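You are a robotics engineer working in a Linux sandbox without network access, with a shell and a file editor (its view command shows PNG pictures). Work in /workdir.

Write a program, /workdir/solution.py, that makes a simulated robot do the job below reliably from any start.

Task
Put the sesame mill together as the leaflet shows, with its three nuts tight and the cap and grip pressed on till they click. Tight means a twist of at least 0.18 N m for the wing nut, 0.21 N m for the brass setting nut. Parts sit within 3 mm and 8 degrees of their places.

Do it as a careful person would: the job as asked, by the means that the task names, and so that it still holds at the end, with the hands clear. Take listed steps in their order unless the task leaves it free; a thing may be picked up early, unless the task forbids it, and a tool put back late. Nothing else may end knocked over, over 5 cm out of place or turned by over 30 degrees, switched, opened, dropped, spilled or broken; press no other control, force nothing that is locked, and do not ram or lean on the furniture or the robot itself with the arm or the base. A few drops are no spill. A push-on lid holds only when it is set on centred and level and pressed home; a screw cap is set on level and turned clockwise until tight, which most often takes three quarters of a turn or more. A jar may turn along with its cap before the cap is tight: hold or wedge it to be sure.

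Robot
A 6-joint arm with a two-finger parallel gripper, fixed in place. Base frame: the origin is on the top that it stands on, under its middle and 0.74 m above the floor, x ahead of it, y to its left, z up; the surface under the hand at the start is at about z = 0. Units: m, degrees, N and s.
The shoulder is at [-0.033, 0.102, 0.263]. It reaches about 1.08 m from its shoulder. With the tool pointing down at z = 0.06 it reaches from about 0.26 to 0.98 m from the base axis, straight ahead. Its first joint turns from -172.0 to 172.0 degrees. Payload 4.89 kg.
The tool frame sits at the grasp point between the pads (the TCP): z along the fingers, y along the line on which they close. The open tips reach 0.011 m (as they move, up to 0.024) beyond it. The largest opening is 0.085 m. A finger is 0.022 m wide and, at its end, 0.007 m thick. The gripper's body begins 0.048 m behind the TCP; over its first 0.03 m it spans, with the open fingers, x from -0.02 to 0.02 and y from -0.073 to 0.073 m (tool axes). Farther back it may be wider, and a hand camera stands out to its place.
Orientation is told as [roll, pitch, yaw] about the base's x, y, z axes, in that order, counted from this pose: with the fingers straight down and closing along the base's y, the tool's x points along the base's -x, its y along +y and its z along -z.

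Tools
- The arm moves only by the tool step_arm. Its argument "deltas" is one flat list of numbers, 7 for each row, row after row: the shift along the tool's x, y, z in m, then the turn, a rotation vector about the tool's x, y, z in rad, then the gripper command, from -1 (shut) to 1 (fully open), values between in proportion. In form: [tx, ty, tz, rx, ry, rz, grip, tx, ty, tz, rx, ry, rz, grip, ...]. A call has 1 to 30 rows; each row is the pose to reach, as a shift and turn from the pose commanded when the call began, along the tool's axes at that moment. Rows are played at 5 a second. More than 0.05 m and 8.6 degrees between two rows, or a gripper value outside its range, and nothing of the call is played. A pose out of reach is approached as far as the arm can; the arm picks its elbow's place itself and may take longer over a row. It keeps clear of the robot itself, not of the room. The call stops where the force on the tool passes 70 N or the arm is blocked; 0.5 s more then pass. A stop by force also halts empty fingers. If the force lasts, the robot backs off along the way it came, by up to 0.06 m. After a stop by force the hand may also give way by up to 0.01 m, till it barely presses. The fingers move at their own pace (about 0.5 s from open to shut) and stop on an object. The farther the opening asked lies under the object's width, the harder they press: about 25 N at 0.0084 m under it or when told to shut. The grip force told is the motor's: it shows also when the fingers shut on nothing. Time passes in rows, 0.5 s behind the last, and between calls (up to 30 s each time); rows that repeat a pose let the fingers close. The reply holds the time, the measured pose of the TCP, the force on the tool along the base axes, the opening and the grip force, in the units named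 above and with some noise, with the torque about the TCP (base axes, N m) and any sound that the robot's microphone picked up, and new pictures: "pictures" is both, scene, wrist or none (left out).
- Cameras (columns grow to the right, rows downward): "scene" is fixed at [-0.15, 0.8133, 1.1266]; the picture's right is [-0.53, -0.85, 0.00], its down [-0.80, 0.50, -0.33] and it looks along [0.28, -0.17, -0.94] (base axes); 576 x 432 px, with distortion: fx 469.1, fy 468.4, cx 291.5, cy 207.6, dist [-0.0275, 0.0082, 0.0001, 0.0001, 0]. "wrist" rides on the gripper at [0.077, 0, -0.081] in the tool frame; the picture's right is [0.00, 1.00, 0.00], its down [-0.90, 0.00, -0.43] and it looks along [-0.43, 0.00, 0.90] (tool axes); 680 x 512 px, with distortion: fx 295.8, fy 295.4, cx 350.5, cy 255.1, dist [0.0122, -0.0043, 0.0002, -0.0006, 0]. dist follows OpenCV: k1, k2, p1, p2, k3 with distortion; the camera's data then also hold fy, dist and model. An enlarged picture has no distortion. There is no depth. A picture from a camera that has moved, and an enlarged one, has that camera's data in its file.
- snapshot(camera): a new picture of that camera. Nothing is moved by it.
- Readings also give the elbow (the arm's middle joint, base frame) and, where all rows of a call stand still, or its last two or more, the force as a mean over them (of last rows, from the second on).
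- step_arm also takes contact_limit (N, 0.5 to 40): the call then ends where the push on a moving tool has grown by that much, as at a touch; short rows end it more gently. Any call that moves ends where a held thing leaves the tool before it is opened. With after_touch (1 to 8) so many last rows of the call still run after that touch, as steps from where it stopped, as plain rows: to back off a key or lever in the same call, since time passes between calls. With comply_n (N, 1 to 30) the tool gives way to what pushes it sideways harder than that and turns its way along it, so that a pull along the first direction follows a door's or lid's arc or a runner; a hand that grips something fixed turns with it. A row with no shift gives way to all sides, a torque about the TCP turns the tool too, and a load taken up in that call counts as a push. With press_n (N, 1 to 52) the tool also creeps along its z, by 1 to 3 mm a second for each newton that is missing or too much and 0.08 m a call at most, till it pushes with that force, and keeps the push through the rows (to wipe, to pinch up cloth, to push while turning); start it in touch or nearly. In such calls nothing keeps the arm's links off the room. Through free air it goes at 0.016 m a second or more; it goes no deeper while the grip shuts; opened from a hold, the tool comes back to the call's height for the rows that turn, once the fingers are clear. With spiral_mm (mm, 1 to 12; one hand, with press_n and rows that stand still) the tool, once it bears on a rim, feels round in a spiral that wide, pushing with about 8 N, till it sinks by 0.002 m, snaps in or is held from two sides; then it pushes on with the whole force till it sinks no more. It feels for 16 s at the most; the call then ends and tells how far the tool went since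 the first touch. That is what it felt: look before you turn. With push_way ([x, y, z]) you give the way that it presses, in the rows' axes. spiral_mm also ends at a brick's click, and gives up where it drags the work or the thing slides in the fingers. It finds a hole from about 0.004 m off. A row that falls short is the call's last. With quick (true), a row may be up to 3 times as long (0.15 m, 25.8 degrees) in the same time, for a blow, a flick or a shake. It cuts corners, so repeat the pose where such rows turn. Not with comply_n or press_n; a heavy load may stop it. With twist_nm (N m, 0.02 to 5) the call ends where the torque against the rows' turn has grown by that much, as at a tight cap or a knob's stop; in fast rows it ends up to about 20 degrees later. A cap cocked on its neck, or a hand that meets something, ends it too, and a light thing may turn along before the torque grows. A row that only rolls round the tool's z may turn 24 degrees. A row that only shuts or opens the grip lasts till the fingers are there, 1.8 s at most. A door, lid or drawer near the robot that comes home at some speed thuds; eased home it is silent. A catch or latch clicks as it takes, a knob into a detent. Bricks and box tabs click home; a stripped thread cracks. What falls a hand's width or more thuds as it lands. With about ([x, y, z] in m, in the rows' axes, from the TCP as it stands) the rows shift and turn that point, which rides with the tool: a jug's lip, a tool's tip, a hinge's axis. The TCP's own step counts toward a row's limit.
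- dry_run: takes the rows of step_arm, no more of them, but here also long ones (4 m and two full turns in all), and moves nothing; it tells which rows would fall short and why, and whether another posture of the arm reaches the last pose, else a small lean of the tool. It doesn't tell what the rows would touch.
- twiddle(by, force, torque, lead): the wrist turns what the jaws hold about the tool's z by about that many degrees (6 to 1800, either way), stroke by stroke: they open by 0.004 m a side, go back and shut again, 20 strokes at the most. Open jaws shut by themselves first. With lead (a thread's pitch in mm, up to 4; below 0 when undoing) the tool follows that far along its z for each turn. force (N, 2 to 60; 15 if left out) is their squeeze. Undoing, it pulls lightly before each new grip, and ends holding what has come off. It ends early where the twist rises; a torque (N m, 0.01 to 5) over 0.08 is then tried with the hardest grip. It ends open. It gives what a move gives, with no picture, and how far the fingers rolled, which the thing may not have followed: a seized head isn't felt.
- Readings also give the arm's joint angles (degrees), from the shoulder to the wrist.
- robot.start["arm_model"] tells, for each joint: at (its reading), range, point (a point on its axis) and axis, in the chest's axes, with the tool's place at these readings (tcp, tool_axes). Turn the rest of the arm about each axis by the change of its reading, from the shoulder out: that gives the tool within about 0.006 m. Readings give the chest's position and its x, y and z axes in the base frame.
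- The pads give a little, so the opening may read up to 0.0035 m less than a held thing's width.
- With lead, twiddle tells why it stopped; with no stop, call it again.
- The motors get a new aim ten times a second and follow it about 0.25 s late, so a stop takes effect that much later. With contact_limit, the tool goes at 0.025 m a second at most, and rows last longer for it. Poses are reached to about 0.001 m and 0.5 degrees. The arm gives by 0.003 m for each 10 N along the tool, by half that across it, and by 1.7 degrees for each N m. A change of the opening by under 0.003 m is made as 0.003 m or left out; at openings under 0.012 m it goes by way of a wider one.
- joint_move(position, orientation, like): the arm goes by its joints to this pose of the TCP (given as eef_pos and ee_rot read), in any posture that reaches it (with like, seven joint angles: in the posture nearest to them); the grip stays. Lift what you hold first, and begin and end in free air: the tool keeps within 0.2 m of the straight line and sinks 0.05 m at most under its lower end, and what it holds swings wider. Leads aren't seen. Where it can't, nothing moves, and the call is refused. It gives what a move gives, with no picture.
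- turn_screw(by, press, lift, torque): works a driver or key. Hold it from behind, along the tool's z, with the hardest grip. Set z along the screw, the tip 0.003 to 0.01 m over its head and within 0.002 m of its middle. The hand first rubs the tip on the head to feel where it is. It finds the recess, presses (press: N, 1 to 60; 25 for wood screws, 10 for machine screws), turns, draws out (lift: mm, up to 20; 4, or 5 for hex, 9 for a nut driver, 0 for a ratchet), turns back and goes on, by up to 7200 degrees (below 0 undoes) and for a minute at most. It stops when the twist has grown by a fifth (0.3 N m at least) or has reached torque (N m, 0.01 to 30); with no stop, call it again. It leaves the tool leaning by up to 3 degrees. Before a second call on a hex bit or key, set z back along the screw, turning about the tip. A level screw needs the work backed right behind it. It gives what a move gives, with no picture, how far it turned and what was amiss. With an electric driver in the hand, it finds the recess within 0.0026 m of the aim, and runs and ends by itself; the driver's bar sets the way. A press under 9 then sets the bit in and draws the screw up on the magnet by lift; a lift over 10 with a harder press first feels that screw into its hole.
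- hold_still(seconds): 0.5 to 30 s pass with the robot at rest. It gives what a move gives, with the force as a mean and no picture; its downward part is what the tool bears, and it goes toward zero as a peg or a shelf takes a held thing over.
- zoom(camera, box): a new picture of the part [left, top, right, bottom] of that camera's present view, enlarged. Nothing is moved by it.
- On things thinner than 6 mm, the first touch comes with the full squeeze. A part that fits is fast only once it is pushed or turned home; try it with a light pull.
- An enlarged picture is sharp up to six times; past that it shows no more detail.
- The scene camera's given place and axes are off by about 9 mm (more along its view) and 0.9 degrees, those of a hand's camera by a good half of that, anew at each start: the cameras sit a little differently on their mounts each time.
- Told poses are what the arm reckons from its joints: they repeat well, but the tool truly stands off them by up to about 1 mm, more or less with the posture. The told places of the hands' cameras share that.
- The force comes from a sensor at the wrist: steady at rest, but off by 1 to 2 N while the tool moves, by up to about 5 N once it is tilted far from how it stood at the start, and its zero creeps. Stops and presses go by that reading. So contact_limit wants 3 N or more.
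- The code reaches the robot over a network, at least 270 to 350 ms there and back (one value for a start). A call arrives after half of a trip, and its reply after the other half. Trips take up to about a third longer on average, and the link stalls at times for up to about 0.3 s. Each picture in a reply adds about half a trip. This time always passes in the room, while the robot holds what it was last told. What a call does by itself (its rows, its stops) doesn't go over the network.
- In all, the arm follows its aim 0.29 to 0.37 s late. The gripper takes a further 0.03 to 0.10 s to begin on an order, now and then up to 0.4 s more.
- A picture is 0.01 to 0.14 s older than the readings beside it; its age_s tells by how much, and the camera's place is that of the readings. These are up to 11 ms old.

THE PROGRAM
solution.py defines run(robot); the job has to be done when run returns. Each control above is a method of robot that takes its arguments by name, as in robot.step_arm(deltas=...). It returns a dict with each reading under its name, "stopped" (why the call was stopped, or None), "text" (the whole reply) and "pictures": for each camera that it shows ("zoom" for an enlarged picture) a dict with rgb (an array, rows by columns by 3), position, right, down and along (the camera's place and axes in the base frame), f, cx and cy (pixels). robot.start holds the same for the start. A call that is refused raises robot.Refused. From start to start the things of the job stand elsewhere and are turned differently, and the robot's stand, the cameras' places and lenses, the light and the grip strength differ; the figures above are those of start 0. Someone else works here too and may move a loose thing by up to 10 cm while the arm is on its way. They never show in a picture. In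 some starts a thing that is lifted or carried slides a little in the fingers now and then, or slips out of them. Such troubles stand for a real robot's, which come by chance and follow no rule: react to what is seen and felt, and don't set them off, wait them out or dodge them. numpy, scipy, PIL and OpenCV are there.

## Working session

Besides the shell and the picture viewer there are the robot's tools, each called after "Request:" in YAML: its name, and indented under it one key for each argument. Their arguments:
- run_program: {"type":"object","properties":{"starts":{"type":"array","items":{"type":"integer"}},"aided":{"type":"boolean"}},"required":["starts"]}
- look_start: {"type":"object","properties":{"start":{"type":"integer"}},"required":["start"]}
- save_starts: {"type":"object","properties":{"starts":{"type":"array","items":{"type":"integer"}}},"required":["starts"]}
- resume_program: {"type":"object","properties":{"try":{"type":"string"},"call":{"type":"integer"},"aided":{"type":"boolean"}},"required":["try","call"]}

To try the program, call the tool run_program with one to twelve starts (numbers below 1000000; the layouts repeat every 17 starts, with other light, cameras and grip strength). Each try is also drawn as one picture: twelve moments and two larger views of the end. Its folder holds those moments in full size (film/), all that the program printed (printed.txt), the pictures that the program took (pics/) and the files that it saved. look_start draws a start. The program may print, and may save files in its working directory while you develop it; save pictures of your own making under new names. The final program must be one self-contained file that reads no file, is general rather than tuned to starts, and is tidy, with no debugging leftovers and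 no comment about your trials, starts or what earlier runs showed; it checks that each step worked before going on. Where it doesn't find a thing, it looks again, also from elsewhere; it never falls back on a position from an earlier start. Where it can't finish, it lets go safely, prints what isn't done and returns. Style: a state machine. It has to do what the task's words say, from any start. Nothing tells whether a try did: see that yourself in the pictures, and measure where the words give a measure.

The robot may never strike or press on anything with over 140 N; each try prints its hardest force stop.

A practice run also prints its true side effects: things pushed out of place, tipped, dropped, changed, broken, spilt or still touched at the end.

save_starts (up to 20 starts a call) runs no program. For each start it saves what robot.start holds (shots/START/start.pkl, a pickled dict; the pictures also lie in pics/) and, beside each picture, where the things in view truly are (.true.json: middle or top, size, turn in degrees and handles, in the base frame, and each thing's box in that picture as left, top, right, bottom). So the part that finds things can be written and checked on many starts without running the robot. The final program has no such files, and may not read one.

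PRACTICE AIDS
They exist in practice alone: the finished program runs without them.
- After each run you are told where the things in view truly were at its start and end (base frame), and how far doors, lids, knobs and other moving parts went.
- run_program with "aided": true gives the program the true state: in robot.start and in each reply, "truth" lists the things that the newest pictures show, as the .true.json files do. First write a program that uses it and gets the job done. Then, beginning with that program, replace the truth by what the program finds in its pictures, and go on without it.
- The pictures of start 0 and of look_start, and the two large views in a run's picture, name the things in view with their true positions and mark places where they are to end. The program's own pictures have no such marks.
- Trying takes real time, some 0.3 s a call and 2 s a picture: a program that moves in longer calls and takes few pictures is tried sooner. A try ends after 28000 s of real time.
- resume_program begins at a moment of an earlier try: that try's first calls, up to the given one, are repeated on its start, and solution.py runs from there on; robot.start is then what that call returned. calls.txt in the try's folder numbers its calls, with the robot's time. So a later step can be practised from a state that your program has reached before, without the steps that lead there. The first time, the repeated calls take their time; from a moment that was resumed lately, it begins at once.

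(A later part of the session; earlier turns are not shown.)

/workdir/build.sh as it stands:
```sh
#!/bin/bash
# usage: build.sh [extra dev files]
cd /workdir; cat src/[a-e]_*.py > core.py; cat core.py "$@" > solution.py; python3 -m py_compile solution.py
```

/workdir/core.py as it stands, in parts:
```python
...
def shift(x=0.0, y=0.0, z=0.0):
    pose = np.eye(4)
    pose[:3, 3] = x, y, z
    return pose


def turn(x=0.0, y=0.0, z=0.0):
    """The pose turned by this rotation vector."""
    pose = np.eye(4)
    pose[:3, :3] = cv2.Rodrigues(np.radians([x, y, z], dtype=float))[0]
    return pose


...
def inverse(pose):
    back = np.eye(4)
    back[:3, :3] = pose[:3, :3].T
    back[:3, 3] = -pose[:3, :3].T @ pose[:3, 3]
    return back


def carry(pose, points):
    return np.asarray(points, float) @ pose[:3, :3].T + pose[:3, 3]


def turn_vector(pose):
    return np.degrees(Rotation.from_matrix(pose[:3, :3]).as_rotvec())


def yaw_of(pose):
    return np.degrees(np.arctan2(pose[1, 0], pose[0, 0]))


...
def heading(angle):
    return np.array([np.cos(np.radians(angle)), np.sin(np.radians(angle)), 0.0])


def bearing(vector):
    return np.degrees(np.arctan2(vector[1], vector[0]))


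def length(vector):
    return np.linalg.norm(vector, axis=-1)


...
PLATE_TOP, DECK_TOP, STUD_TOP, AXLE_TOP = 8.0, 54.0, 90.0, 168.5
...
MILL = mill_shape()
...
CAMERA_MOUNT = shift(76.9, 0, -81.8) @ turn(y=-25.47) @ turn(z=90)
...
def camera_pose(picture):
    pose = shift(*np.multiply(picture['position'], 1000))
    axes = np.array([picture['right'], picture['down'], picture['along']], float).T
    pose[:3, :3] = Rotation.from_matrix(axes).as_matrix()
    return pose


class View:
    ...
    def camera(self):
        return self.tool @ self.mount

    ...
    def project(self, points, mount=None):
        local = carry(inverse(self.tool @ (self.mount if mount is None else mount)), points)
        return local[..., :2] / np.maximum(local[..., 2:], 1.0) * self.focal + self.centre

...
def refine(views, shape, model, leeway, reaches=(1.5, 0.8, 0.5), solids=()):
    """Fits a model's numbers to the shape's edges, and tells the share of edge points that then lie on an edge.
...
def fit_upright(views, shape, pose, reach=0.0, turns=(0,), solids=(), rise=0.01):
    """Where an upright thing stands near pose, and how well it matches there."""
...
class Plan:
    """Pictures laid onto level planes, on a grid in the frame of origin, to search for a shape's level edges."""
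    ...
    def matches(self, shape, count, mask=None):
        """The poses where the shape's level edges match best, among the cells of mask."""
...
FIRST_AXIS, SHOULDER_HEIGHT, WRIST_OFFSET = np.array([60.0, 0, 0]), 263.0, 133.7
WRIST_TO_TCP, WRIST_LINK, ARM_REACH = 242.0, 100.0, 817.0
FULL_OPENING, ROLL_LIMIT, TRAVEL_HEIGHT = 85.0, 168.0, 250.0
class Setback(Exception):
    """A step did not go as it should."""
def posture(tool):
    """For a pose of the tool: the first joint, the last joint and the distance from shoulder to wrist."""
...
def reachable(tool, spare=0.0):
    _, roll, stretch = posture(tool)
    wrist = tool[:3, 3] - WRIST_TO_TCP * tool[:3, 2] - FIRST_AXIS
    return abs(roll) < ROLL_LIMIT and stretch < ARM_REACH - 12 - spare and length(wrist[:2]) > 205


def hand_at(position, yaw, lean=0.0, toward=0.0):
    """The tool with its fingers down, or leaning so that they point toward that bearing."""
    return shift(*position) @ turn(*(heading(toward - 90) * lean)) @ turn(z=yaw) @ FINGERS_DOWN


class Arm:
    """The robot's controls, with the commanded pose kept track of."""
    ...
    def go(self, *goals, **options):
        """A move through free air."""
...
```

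View /workdir/tmp/a.png

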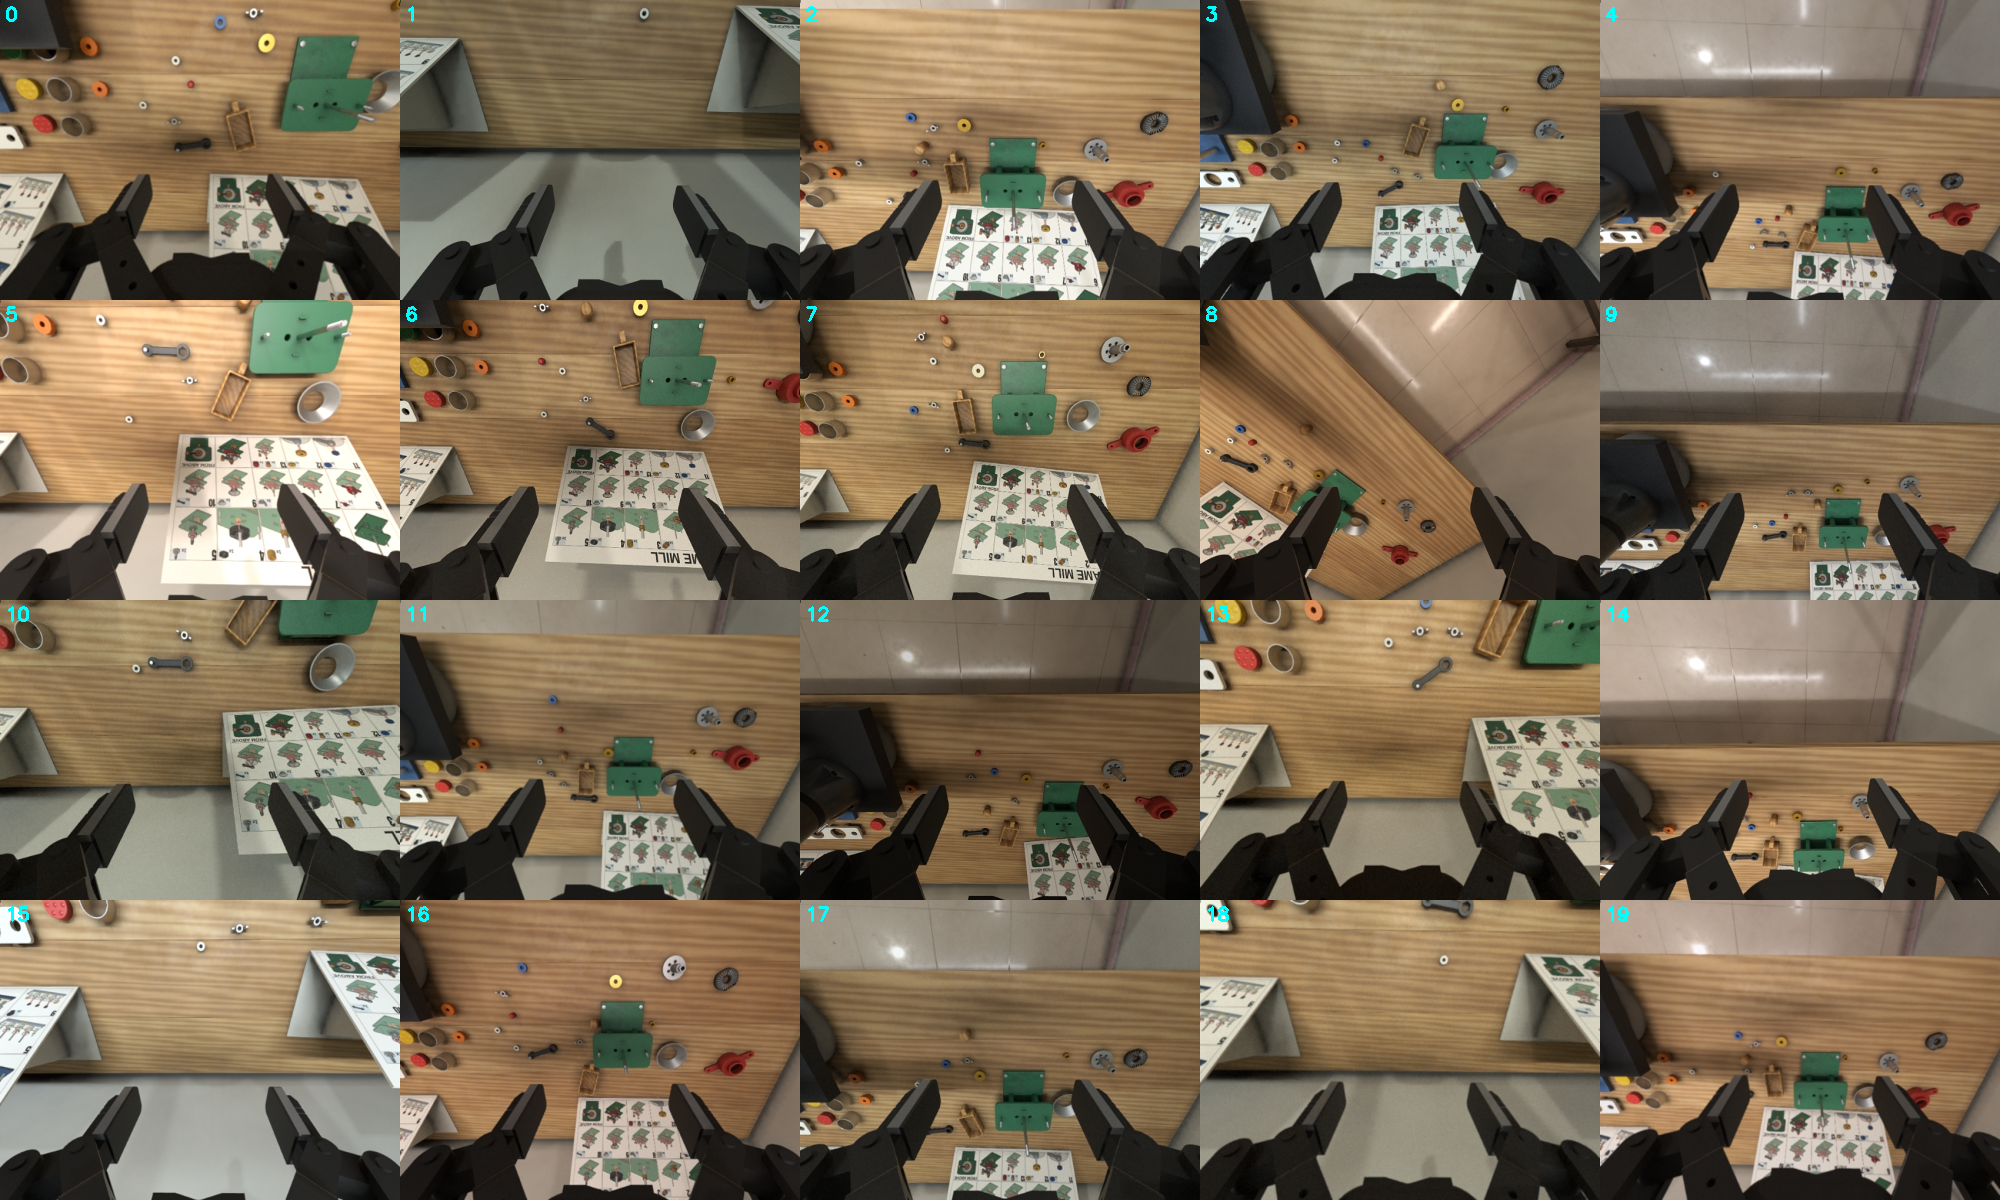

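```bash
cd /workdir; cat > src/d_scene.py <<'EOF'

# ---------------------------------------------------------------- the bench

def green_spots(rgb, camera, focal, centre):
    """Where on the table the large green patches of a picture lie, the largest first."""
    red, green, blue = cv2.split(cv2.GaussianBlur(rgb, (0, 0), 1).astype(np.float32) + 4)
    mask = ((green > 1.3 * red) & (green > 1.03 * blue)).astype(np.uint8)
    _, _, stats, middles = cv2.connectedComponentsWithStats(cv2.morphologyEx(mask, cv2.MORPH_OPEN, np.ones((3, 3))))
    spots = []
    for area, middle in sorted(zip(stats[1:, cv2.CC_STAT_AREA], map(tuple, middles[1:])), reverse=True):
        ray = camera[:3, :3] @ (*((middle - centre) / focal), 1)
        depth = (35 - camera[2, 3]) / min(ray[2], -1e-3)
        spot = camera[:3, 3] + depth * ray
        if area * (depth / focal) ** 2 > 2500 and 250 < length(spot[:2]) < 1000:
            spots.append(spot)
    return spots


def calibrate(views, mill):
    """The mill's pose and the camera's true mount, from pictures of the mill at different turns of the wrist."""
    marks = np.array([(x, y, DECK_TOP) for x in (-45, 55) for y in (-80, 80)])
    pixels = [view.project(carry(fit_upright([view], MILL, mill, 24, (-3, 0, 3), rise=5)[0], marks)) for view in views]
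    leeway = np.array([20, 20, 1, 5, 6, 6, 6, 1, 1, 1])

    def model(n):
        return shift(*n[:3]) @ mill @ turn(z=n[3]), CAMERA_MOUNT @ shift(*n[4:7]) @ turn(*n[7:])

    def residuals(n):
        pose, mount = model(n)
        return np.r_[np.ravel([view.project(carry(pose, marks), mount) - seen for view, seen in zip(views, pixels)]),
                     n / leeway]

    rough = least_squares(residuals, np.zeros(10), loss='soft_l1', f_scale=2).x
    for view in views:
        view.mount = model(rough)[1]
    numbers, share = refine(views, MILL, lambda n: model(rough + n), leeway, (2.5, 1.5, 0.8, 0.6))
    return *model(rough + numbers), share


class Bench:
    """What is known of where things are, and the looking that finds it out."""

    def __init__(self, arm):
        self.arm, self.mill = arm, None

    def rise(self, height=TRAVEL_HEIGHT):
        """The commanded pose, raised to this height if it is lower."""
        return shift(z=max(height - self.arm.aim[2, 3], 0)) @ self.arm.aim

    def look_down(self, point, yaw, height, radius=None):
        """A picture of a place on the table from high above it, or from as near there as the arm gets."""
        position = np.array([*point[:2], height])
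        inward = -heading(bearing(position - FIRST_AXIS)) * np.sign(length((position - FIRST_AXIS)[:2]) - 400)
        for _ in range(60):
            if posture(hand_at(position, yaw))[2] < ARM_REACH - 40 and length((position - FIRST_AXIS)[:2]) > 260:
                break
            position += 10 * inward
        while not reachable(hand_at(position, yaw)):
            yaw += 20
        self.arm.go(self.rise(), hand_at(position, yaw), opening=FULL_OPENING, rest=2)
        return self.arm.look(None if radius is None else point, radius)

    def mill_guesses(self):
        """Places where the mill may be: what the fixed camera shows first, then all round the robot."""
        picture = self.arm.robot.snapshot(camera='scene')['pictures']['scene']
        yield from green_spots(picture['rgb'], camera_pose(picture), picture['f'],
                               np.array([picture['cx'], picture['cy']]))[:3]
        for angle in (0, 35, -35, 70, -70):
            self.arm.go(self.rise(380))
            view = self.look_down(heading(bearing(self.arm.pose[:3, 3]) + angle) * 550, 0, 380)
            yield from green_spots(view.rgb, view.camera, view.focal, view.centre)[:2]

    def find_mill(self):
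        for guess in self.mill_guesses():
            self.arm.go(self.rise(340))
            view = self.look_down(guess, bearing(guess) - 60, 340, 230)
            plan = Plan([view], shift(*guess[:2]), (-260, 260), (-260, 260), 2.0)
            for pose, _ in plan.matches(MILL, 2):
                pose, share = fit_upright([view], MILL, pose, 6, (-2, 0, 2), rise=8)
                if share > 0.5 and self.measure_mill(shift(z=-pose[2, 3]) @ pose):
                    return
        raise Setback('the mill is not to be seen')

    def measure_mill(self, mill):
        middle, views = carry(mill, (-15, 0, 60)), []
        above = carry(mill, (0, 0, 235))
        straight = posture(hand_at(above, 0))[0]
        stands = [hand_at(above, straight + angle) for angle in (135, 45, -45, -135)]
        stands.append(hand_at(carry(mill, (-110, 0, 230)), yaw_of(mill), 25, yaw_of(mill)))
        for stand in stands:
            self.arm.go(stand, rest=3)
            views.append(self.arm.look(middle, 100))
        self.mill, self.arm.mount, share = calibrate(views, mill)
        return share > 0.6

    def survey(self, yaw=0.0):
        """Pictures of the whole table round the mill."""
        places = [(-150, -300), (70, -300), (70, -100), (70, 100), (70, 300), (-150, 300), (-150, 100), (-150, -100)]
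        return [self.look_down(carry(self.mill, (*place, 0)), yaw_of(self.mill) + yaw, 300, 165) for place in places]

EOF
cat > dev_survey.py <<'EOF'
import pickle, time
def vdump(v): return dict(rgb=v.rgb,gap=v.gap,mount=v.mount,focal=v.focal,centre=v.centre,tool=v.tool)
def run(robot):
    try: print('read', len(open('/workdir/build.sh').read()))
    except Exception as e: print('noread', e)
    arm=Arm(robot); b=Bench(arm); log=[]; truth={}
    look=arm.look
    def lk(*a,**k):
        v=look(*a,**k); log.append(v); return v
    arm.look=lk
    z=robot.zoom
    class Rb:
        def __getattr__(s,n): return getattr(robot,n)
        def zoom(s,**k):
            r=z(**k)
            for t in r.get('truth') or []: truth[(t['name'],tuple(t['centre']))]=t
            return r
    arm.robot=Rb()
    global calibrate
    cal=calibrate
    def c2(v,m):
        t=time.process_time(); r=cal(v,m); d=inverse(CAMERA_MOUNT)@r[1]
        print('mill',r[0][:3,3].round(2),round(yaw_of(r[0]),2),'mount',d[:3,3].round(2),turn_vector(d).round(2),'share',round(r[2],2),'cpu',round(time.process_time()-t,1)); return r
    calibrate=c2
    try:
        b.find_mill(); n=len(log); b.survey()
    finally:
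        calibrate=cal
        pickle.dump(dict(views=[vdump(v) for v in log],mill=b.mill,mount=arm.mount,truth=list(truth.values())),open('survey.pkl','wb'))
EOF
./build.sh dev_survey.py; python3 -c "
from core import *
import pickle,glob
for i in list(range(34))+[42,59]:
    p=pickle.load(open(f'shots/{i}/start.pkl','rb'))['pictures']['scene']
    print(i,[s[:2].round().tolist() for s in green_spots(p['rgb'],camera_pose(p),p['f'],np.array([p['cx'],p['cy']]))],end='; ')
"
```

```text
0 [[224.0, 622.0]]; 1 [[199.0, 568.0]]; 2 [[156.0, 546.0]]; 3 [[212.0, 602.0]]; 4 [[227.0, 601.0]]; 5 [[232.0, 588.0]]; 6 [[221.0, 596.0]]; 7 [[224.0, 585.0]]; 8 [[606.0, 244.0]]; 9 [[223.0, 577.0]]; 10 [[234.0, 573.0]]; 11 [[226.0, 621.0]]; 12 [[212.0, 591.0]]; 13 [[224.0, 605.0]]; 14 [[237.0, 624.0]]; 15 [[222.0, 613.0]]; 16 [[206.0, 587.0]]; 17 [[217.0, 611.0]]; 18 [[231.0, 616.0]]; 19 [[192.0, 574.0]]; 20 [[227.0, 575.0]]; 21 [[203.0, 585.0]]; 22 [[185.0, 576.0]]; 23 [[248.0, 597.0]]; 24 [[230.0, 595.0]]; 25 [[549.0, 242.0]]; 26 [[187.0, 583.0]]; 27 [[226.0, 582.0]]; 28 [[202.0, 579.0]]; 29 [[207.0, 608.0]]; 30 [[212.0, 594.0]]; 31 [[191.0, 594.0]]; 32 [[223.0, 603.0]]; 33 [[225.0, 588.0]]; 42 [[525.0, 274.0]]; 59 [[597.0, 237.0]]; 
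```

Request:
run_program:
  starts: [5,8,12,10]
  aided: true

```text
start 5: the program crashed; ended at 49 s after 16 calls; force stops 0; side effects: none; picture: runs/009_start5/film.png
truly, at the start (base frame, m): meal drawer middle [0.344, 0.494, 0.017], turned -112.0 degrees; short brass bush middle [0.083, 0.743, 0.007], turned -121.0 degrees; lower grinding disc middle [0.155, 0.863, 0.006], turned -58.0 degrees; mill runner middle [0.07, 0.829, 0.033], turned -82.0 degrees; mill housing middle [0.28, 0.937, 0.022], turned -64.0 degrees; white spacer middle [0.216, 0.236, 0.006], turned -76.0 degrees; white spacer middle [0.411, 0.251, 0.006], turned -97.0 degrees; steel hopper middle [0.369, 0.681, 0.016], turned -75.0 degrees; mill crank middle [0.267, 0.355, 0.012], turned -92.0 degrees; blue collar middle [0.08, 0.355, 0.004], turned -61.0 degrees; wing nut middle [0.098, 0.425, 0.01], turned -79.0 degrees; wing nut middle [0.323, 0.401, 0.01], turned -87.0 degrees; crank grip middle [0.188, 0.505, 0.018], turned -67.0 degrees; brass setting nut middle [0.12, 0.491, 0.007], turned -113.0 degrees; axle cap middle [0.177, 0.374, 0.008], turned -93.0 degrees; mill leaflet middle [0.55, 0.578, 0.133], turned -91.0 degrees
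truly, at the end (base frame, m): meal drawer middle [0.344, 0.494, 0.017], turned -112.0 degrees; short brass bush middle [0.083, 0.743, 0.007], turned -121.0 degrees; lower grinding disc middle [0.155, 0.863, 0.006], turned -58.0 degrees; mill runner middle [0.07, 0.829, 0.033], turned -82.0 degrees; mill housing middle [0.28, 0.937, 0.022], turned -64.0 degrees; white spacer middle [0.216, 0.236, 0.006], turned -76.0 degrees; white spacer middle [0.411, 0.251, 0.006], turned -97.0 degrees; steel hopper middle [0.369, 0.681, 0.016], turned -75.0 degrees; mill crank middle [0.267, 0.355, 0.012], turned -92.0 degrees; blue collar middle [0.08, 0.355, 0.004], turned -61.0 degrees; wing nut middle [0.098, 0.425, 0.01], turned -79.0 degrees; wing nut middle [0.323, 0.401, 0.01], turned -87.0 degrees; crank grip middle [0.188, 0.505, 0.018], turned -67.0 degrees; brass setting nut middle [0.12, 0.491, 0.007], turned -113.0 degrees; axle cap middle [0.177, 0.374, 0.008], turned -93.0 degrees; thumb nut middle [0.143, 0.126, 0.009], turned 180.0 degrees
read 157
mill [2.5061e+02 5.9947e+02 5.3000e-01] 0.57 mount [-4.27 -1.17  2.93] [-0.69 -0.23 -0.64] share 0.75 cpu 0.6
Traceback (most recent call last):
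  File "solution.py", line 827, in run
    b.find_mill(); n=len(log); b.survey()
                               ~~~~~~~~^^
  File "solution.py", line 800, in survey
    return [self.look_down(carry(self.mill, (*place, 0)), yaw_of(self.mill) + yaw, 300, 165) for place in places]
            ~~~~~~~~~~~~~~^^^^^^^^^^^^^^^^^^^^^^^^^^^^^^^^^^^^^^^^^^^^^^^^^^^^^^^^^^^^^^^^^^
  File "solution.py", line 761, in look_down
    self.arm.go(self.rise(), hand_at(position, yaw), opening=FULL_OPENING, rest=2)
    ~~~~~~~~~~~^^^^^^^^^^^^^^^^^^^^^^^^^^^^^^^^^^^^^^^^^^^^^^^^^^^^^^^^^^^^^^^^^^^
  File "solution.py", line 667, in go
    raise Setback('the arm was stopped on its way: ' + str(self.stopped or 'out of reach'))
<run_path>.Setback: the arm was stopped on its way: out of reach

start 8: the program ran to its end; ended at 75 s after 31 calls; force stops 0; side effects: none; picture: runs/009_start8/film.png
truly, at the start (base frame, m): meal drawer middle [0.57, 0.114, 0.017], turned -120.0 degrees; short brass bush middle [0.6, 0.432, 0.007], turned -151.0 degrees; lower grinding disc middle [0.714, 0.589, 0.006], turned -149.0 degrees; mill runner middle [0.619, 0.51, 0.033], turned -148.0 degrees; mill housing middle [0.859, 0.486, 0.022], turned -108.0 degrees; white spacer middle [0.373, 0.022, 0.006], turned -102.0 degrees; white spacer middle [0.407, -0.055, 0.006], turned -97.0 degrees; steel hopper middle [0.688, 0.33, 0.016], turned -121.0 degrees; mill crank middle [0.449, 0.012, 0.012], turned -118.0 degrees; blue collar middle [0.342, 0.057, 0.004], turned -129.0 degrees; wing nut middle [0.449, 0.159, 0.01], turned -152.0 degrees; wing nut middle [0.431, 0.097, 0.01], turned -166.0 degrees; crank grip middle [0.338, 0.241, 0.018], turned -121.0 degrees; brass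 setting nut middle [0.489, 0.24, 0.007], turned -167.0 degrees; axle cap middle [0.381, 0.076, 0.008], turned -121.0 degrees
truly, at the end (base frame, m): meal drawer middle [0.57, 0.114, 0.017], turned -120.0 degrees; short brass bush middle [0.6, 0.432, 0.007], turned -151.0 degrees; lower grinding disc middle [0.714, 0.589, 0.006], turned -149.0 degrees; mill runner middle [0.619, 0.51, 0.033], turned -148.0 degrees; mill housing middle [0.859, 0.486, 0.022], turned -108.0 degrees; white spacer middle [0.373, 0.022, 0.006], turned -102.0 degrees; white spacer middle [0.407, -0.055, 0.006], turned -97.0 degrees; steel hopper middle [0.688, 0.33, 0.016], turned -121.0 degrees; mill crank middle [0.449, 0.012, 0.012], turned -118.0 degrees; blue collar middle [0.342, 0.057, 0.004], turned -129.0 degrees; wing nut middle [0.449, 0.159, 0.01], turned -152.0 degrees; wing nut middle [0.431, 0.097, 0.01], turned -166.0 degrees; crank grip middle [0.338, 0.241, 0.018], turned -121.0 degrees; brass setting nut middle [0.489, 0.24, 0.007], turned -167.0 degrees; axle cap middle [0.381, 0.076, 0.008], turned -121.0 degrees
read 157
mill [601.23 247.58  -2.19] -43.74 mount [-1.76 -3.29  6.12] [-0.2   0.62 -1.35] share 0.79 cpu 0.6

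start 12: the program crashed; ended at 54 s after 16 calls; force stops 0; side effects: none; picture: runs/009_start12/film.png
truly, at the start (base frame, m): meal drawer middle [0.33, 0.43, 0.017], turned -103.0 degrees; short brass bush middle [0.139, 0.73, 0.007], turned -87.0 degrees; lower grinding disc middle [0.077, 0.929, 0.006], turned -81.0 degrees; mill runner middle [0.074, 0.731, 0.033], turned -71.0 degrees; mill housing middle [0.216, 0.911, 0.022], turned -109.0 degrees; white spacer middle [0.156, 0.214, 0.006], turned -52.0 degrees; white spacer middle [0.247, 0.21, 0.006], turned -56.0 degrees; steel hopper middle [0.238, 0.721, 0.016], turned -70.0 degrees; mill crank middle [0.348, 0.309, 0.012], turned -83.0 degrees; blue collar middle [0.088, 0.386, 0.004], turned -66.0 degrees; wing nut middle [0.196, 0.45, 0.01], turned -124.0 degrees; wing nut middle [0.104, 0.315, 0.01], turned -90.0 degrees; crank grip middle [0.232, 0.358, 0.018], turned -75.0 degrees; brass setting nut middle [0.109, 0.482, 0.007], turned -113.0 degrees; axle cap middle [0.024, 0.342, 0.008], turned -76.0 degrees
truly, at the end (base frame, m): meal drawer middle [0.33, 0.43, 0.017], turned -103.0 degrees; short brass bush middle [0.139, 0.73, 0.007], turned -87.0 degrees; lower grinding disc middle [0.077, 0.929, 0.006], turned -81.0 degrees; mill runner middle [0.074, 0.731, 0.033], turned -71.0 degrees; mill housing middle [0.216, 0.911, 0.022], turned -109.0 degrees; white spacer middle [0.156, 0.214, 0.006], turned -52.0 degrees; white spacer middle [0.247, 0.21, 0.006], turned -56.0 degrees; steel hopper middle [0.238, 0.721, 0.016], turned -70.0 degrees; mill crank middle [0.348, 0.309, 0.012], turned -83.0 degrees; blue collar middle [0.088, 0.386, 0.004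], turned -66.0 degrees; wing nut middle [0.196, 0.45, 0.01], turned -124.0 degrees; wing nut middle [0.104, 0.315, 0.01], turned -90.0 degrees; crank grip middle [0.232, 0.358, 0.018], turned -75.0 degrees; brass setting nut middle [0.109, 0.482, 0.007], turned -113.0 degrees; axle cap middle [0.024, 0.342, 0.008], turned -76.0 degrees; thumb nut middle [0.143, 0.126, 0.009], turned 180.0 degrees
read 157
mill [250.09 599.33  -2.68] -0.66 mount [-1.73 -2.62  5.21] [-0.25 -0.85  0.98] share 0.78 cpu 0.6
Traceback (most recent call last):
  File "solution.py", line 827, in run
    b.find_mill(); n=len(log); b.survey()
                               ~~~~~~~~^^
  File "solution.py", line 800, in survey
    return [self.look_down(carry(self.mill, (*place, 0)), yaw_of(self.mill) + yaw, 300, 165) for place in places]
            ~~~~~~~~~~~~~~^^^^^^^^^^^^^^^^^^^^^^^^^^^^^^^^^^^^^^^^^^^^^^^^^^^^^^^^^^^^^^^^^^
  File "solution.py", line 761, in look_down
    self.arm.go(self.rise(), hand_at(position, yaw), opening=FULL_OPENING, rest=2)
    ~~~~~~~~~~~^^^^^^^^^^^^^^^^^^^^^^^^^^^^^^^^^^^^^^^^^^^^^^^^^^^^^^^^^^^^^^^^^^^
  File "solution.py", line 667, in go
    raise Setback('the arm was stopped on its way: ' + str(self.stopped or 'out of reach'))
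<run_path>.Setback: the arm was stopped on its way: out of reach

start 10: the program crashed; ended at 53 s after 16 calls; force stops 0; side effects: none; picture: runs/009_start10/film.png
truly, at the start (base frame, m): meal drawer middle [0.26, 0.48, 0.017], turned -126.0 degrees; short brass bush middle [0.187, 0.674, 0.007], turned -58.0 degrees; lower grinding disc middle [0.154, 0.909, 0.006], turned -71.0 degrees; mill runner middle [0.057, 0.783, 0.033], turned -79.0 degrees; mill housing middle [0.359, 0.93, 0.022], turned -98.0 degrees; white spacer middle [0.147, 0.228, 0.006], turned -113.0 degrees; white spacer middle [0.362, 0.236, 0.006], turned -128.0 degrees; steel hopper middle [0.364, 0.649, 0.016], turned -59.0 degrees; mill crank middle [0.352, 0.311, 0.012], turned -91.0 degrees; blue collar middle [0.168, 0.386, 0.004], turned -55.0 degrees; wing nut middle [0.302, 0.344, 0.01], turned -116.0 degrees; wing nut middle [0.186, 0.307, 0.01], turned -83.0 degrees; crank grip middle [0.102, 0.355, 0.018], turned -85.0 degrees; brass setting nut middle [0.153, 0.511, 0.007], turned -69.0 degrees; axle cap middle [0.033, 0.422, 0.008], turned -82.0 degrees; mill leaflet middle [0.55, 0.641, 0.133], turned -88.0 degrees
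truly, at the end (base frame, m): meal drawer middle [0.26, 0.48, 0.017], turned -126.0 degrees; short brass bush middle [0.187, 0.674, 0.007], turned -58.0 degrees; lower grinding disc middle [0.154, 0.909, 0.006], turned -71.0 degrees; mill runner middle [0.057, 0.783, 0.033], turned -79.0 degrees; mill housing middle [0.359, 0.93, 0.022], turned -98.0 degrees; white spacer middle [0.147, 0.228, 0.006], turned -113.0 degrees; white spacer middle [0.362, 0.236, 0.006], turned -128.0 degrees; steel hopper middle [0.364, 0.649, 0.016], turned -59.0 degrees; mill crank middle [0.352, 0.311, 0.012], turned -91.0 degrees; blue collar middle [0.168, 0.386, 0.004], turned -55.0 degrees; wing nut middle [0.302, 0.344, 0.01], turned -116.0 degrees; wing nut middle [0.186, 0.307, 0.01], turned -83.0 degrees; crank grip middle [0.102, 0.355, 0.018], turned -85.0 degrees; brass setting nut middle [0.153, 0.511, 0.007], turned -69.0 degrees; axle cap middle [0.033, 0.422, 0.008], turned -82.0 degrees; thumb nut middle [0.143, 0.126, 0.009], turned 180.0 degrees
read 157
mill [250.63 600.19   0.65] -0.74 mount [4.06 0.82 6.85] [-0.2  -0.17  1.06] share 0.78 cpu 0.6
Traceback (most recent call last):
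  File "solution.py", line 827, in run
    b.find_mill(); n=len(log); b.survey()
                               ~~~~~~~~^^
  File "solution.py", line 800, in survey
    return [self.look_down(carry(self.mill, (*place, 0)), yaw_of(self.mill) + yaw, 300, 165) for place in places]
            ~~~~~~~~~~~~~~^^^^^^^^^^^^^^^^^^^^^^^^^^^^^^^^^^^^^^^^^^^^^^^^^^^^^^^^^^^^^^^^^^
  File "solution.py", line 761, in look_down
    self.arm.go(self.rise(), hand_at(position, yaw), opening=FULL_OPENING, rest=2)
    ~~~~~~~~~~~^^^^^^^^^^^^^^^^^^^^^^^^^^^^^^^^^^^^^^^^^^^^^^^^^^^^^^^^^^^^^^^^^^^
  File "solution.py", line 667, in go
    raise Setback('the arm was stopped on its way: ' + str(self.stopped or 'out of reach'))
<run_path>.Setback: the arm was stopped on its way: out of reach
```

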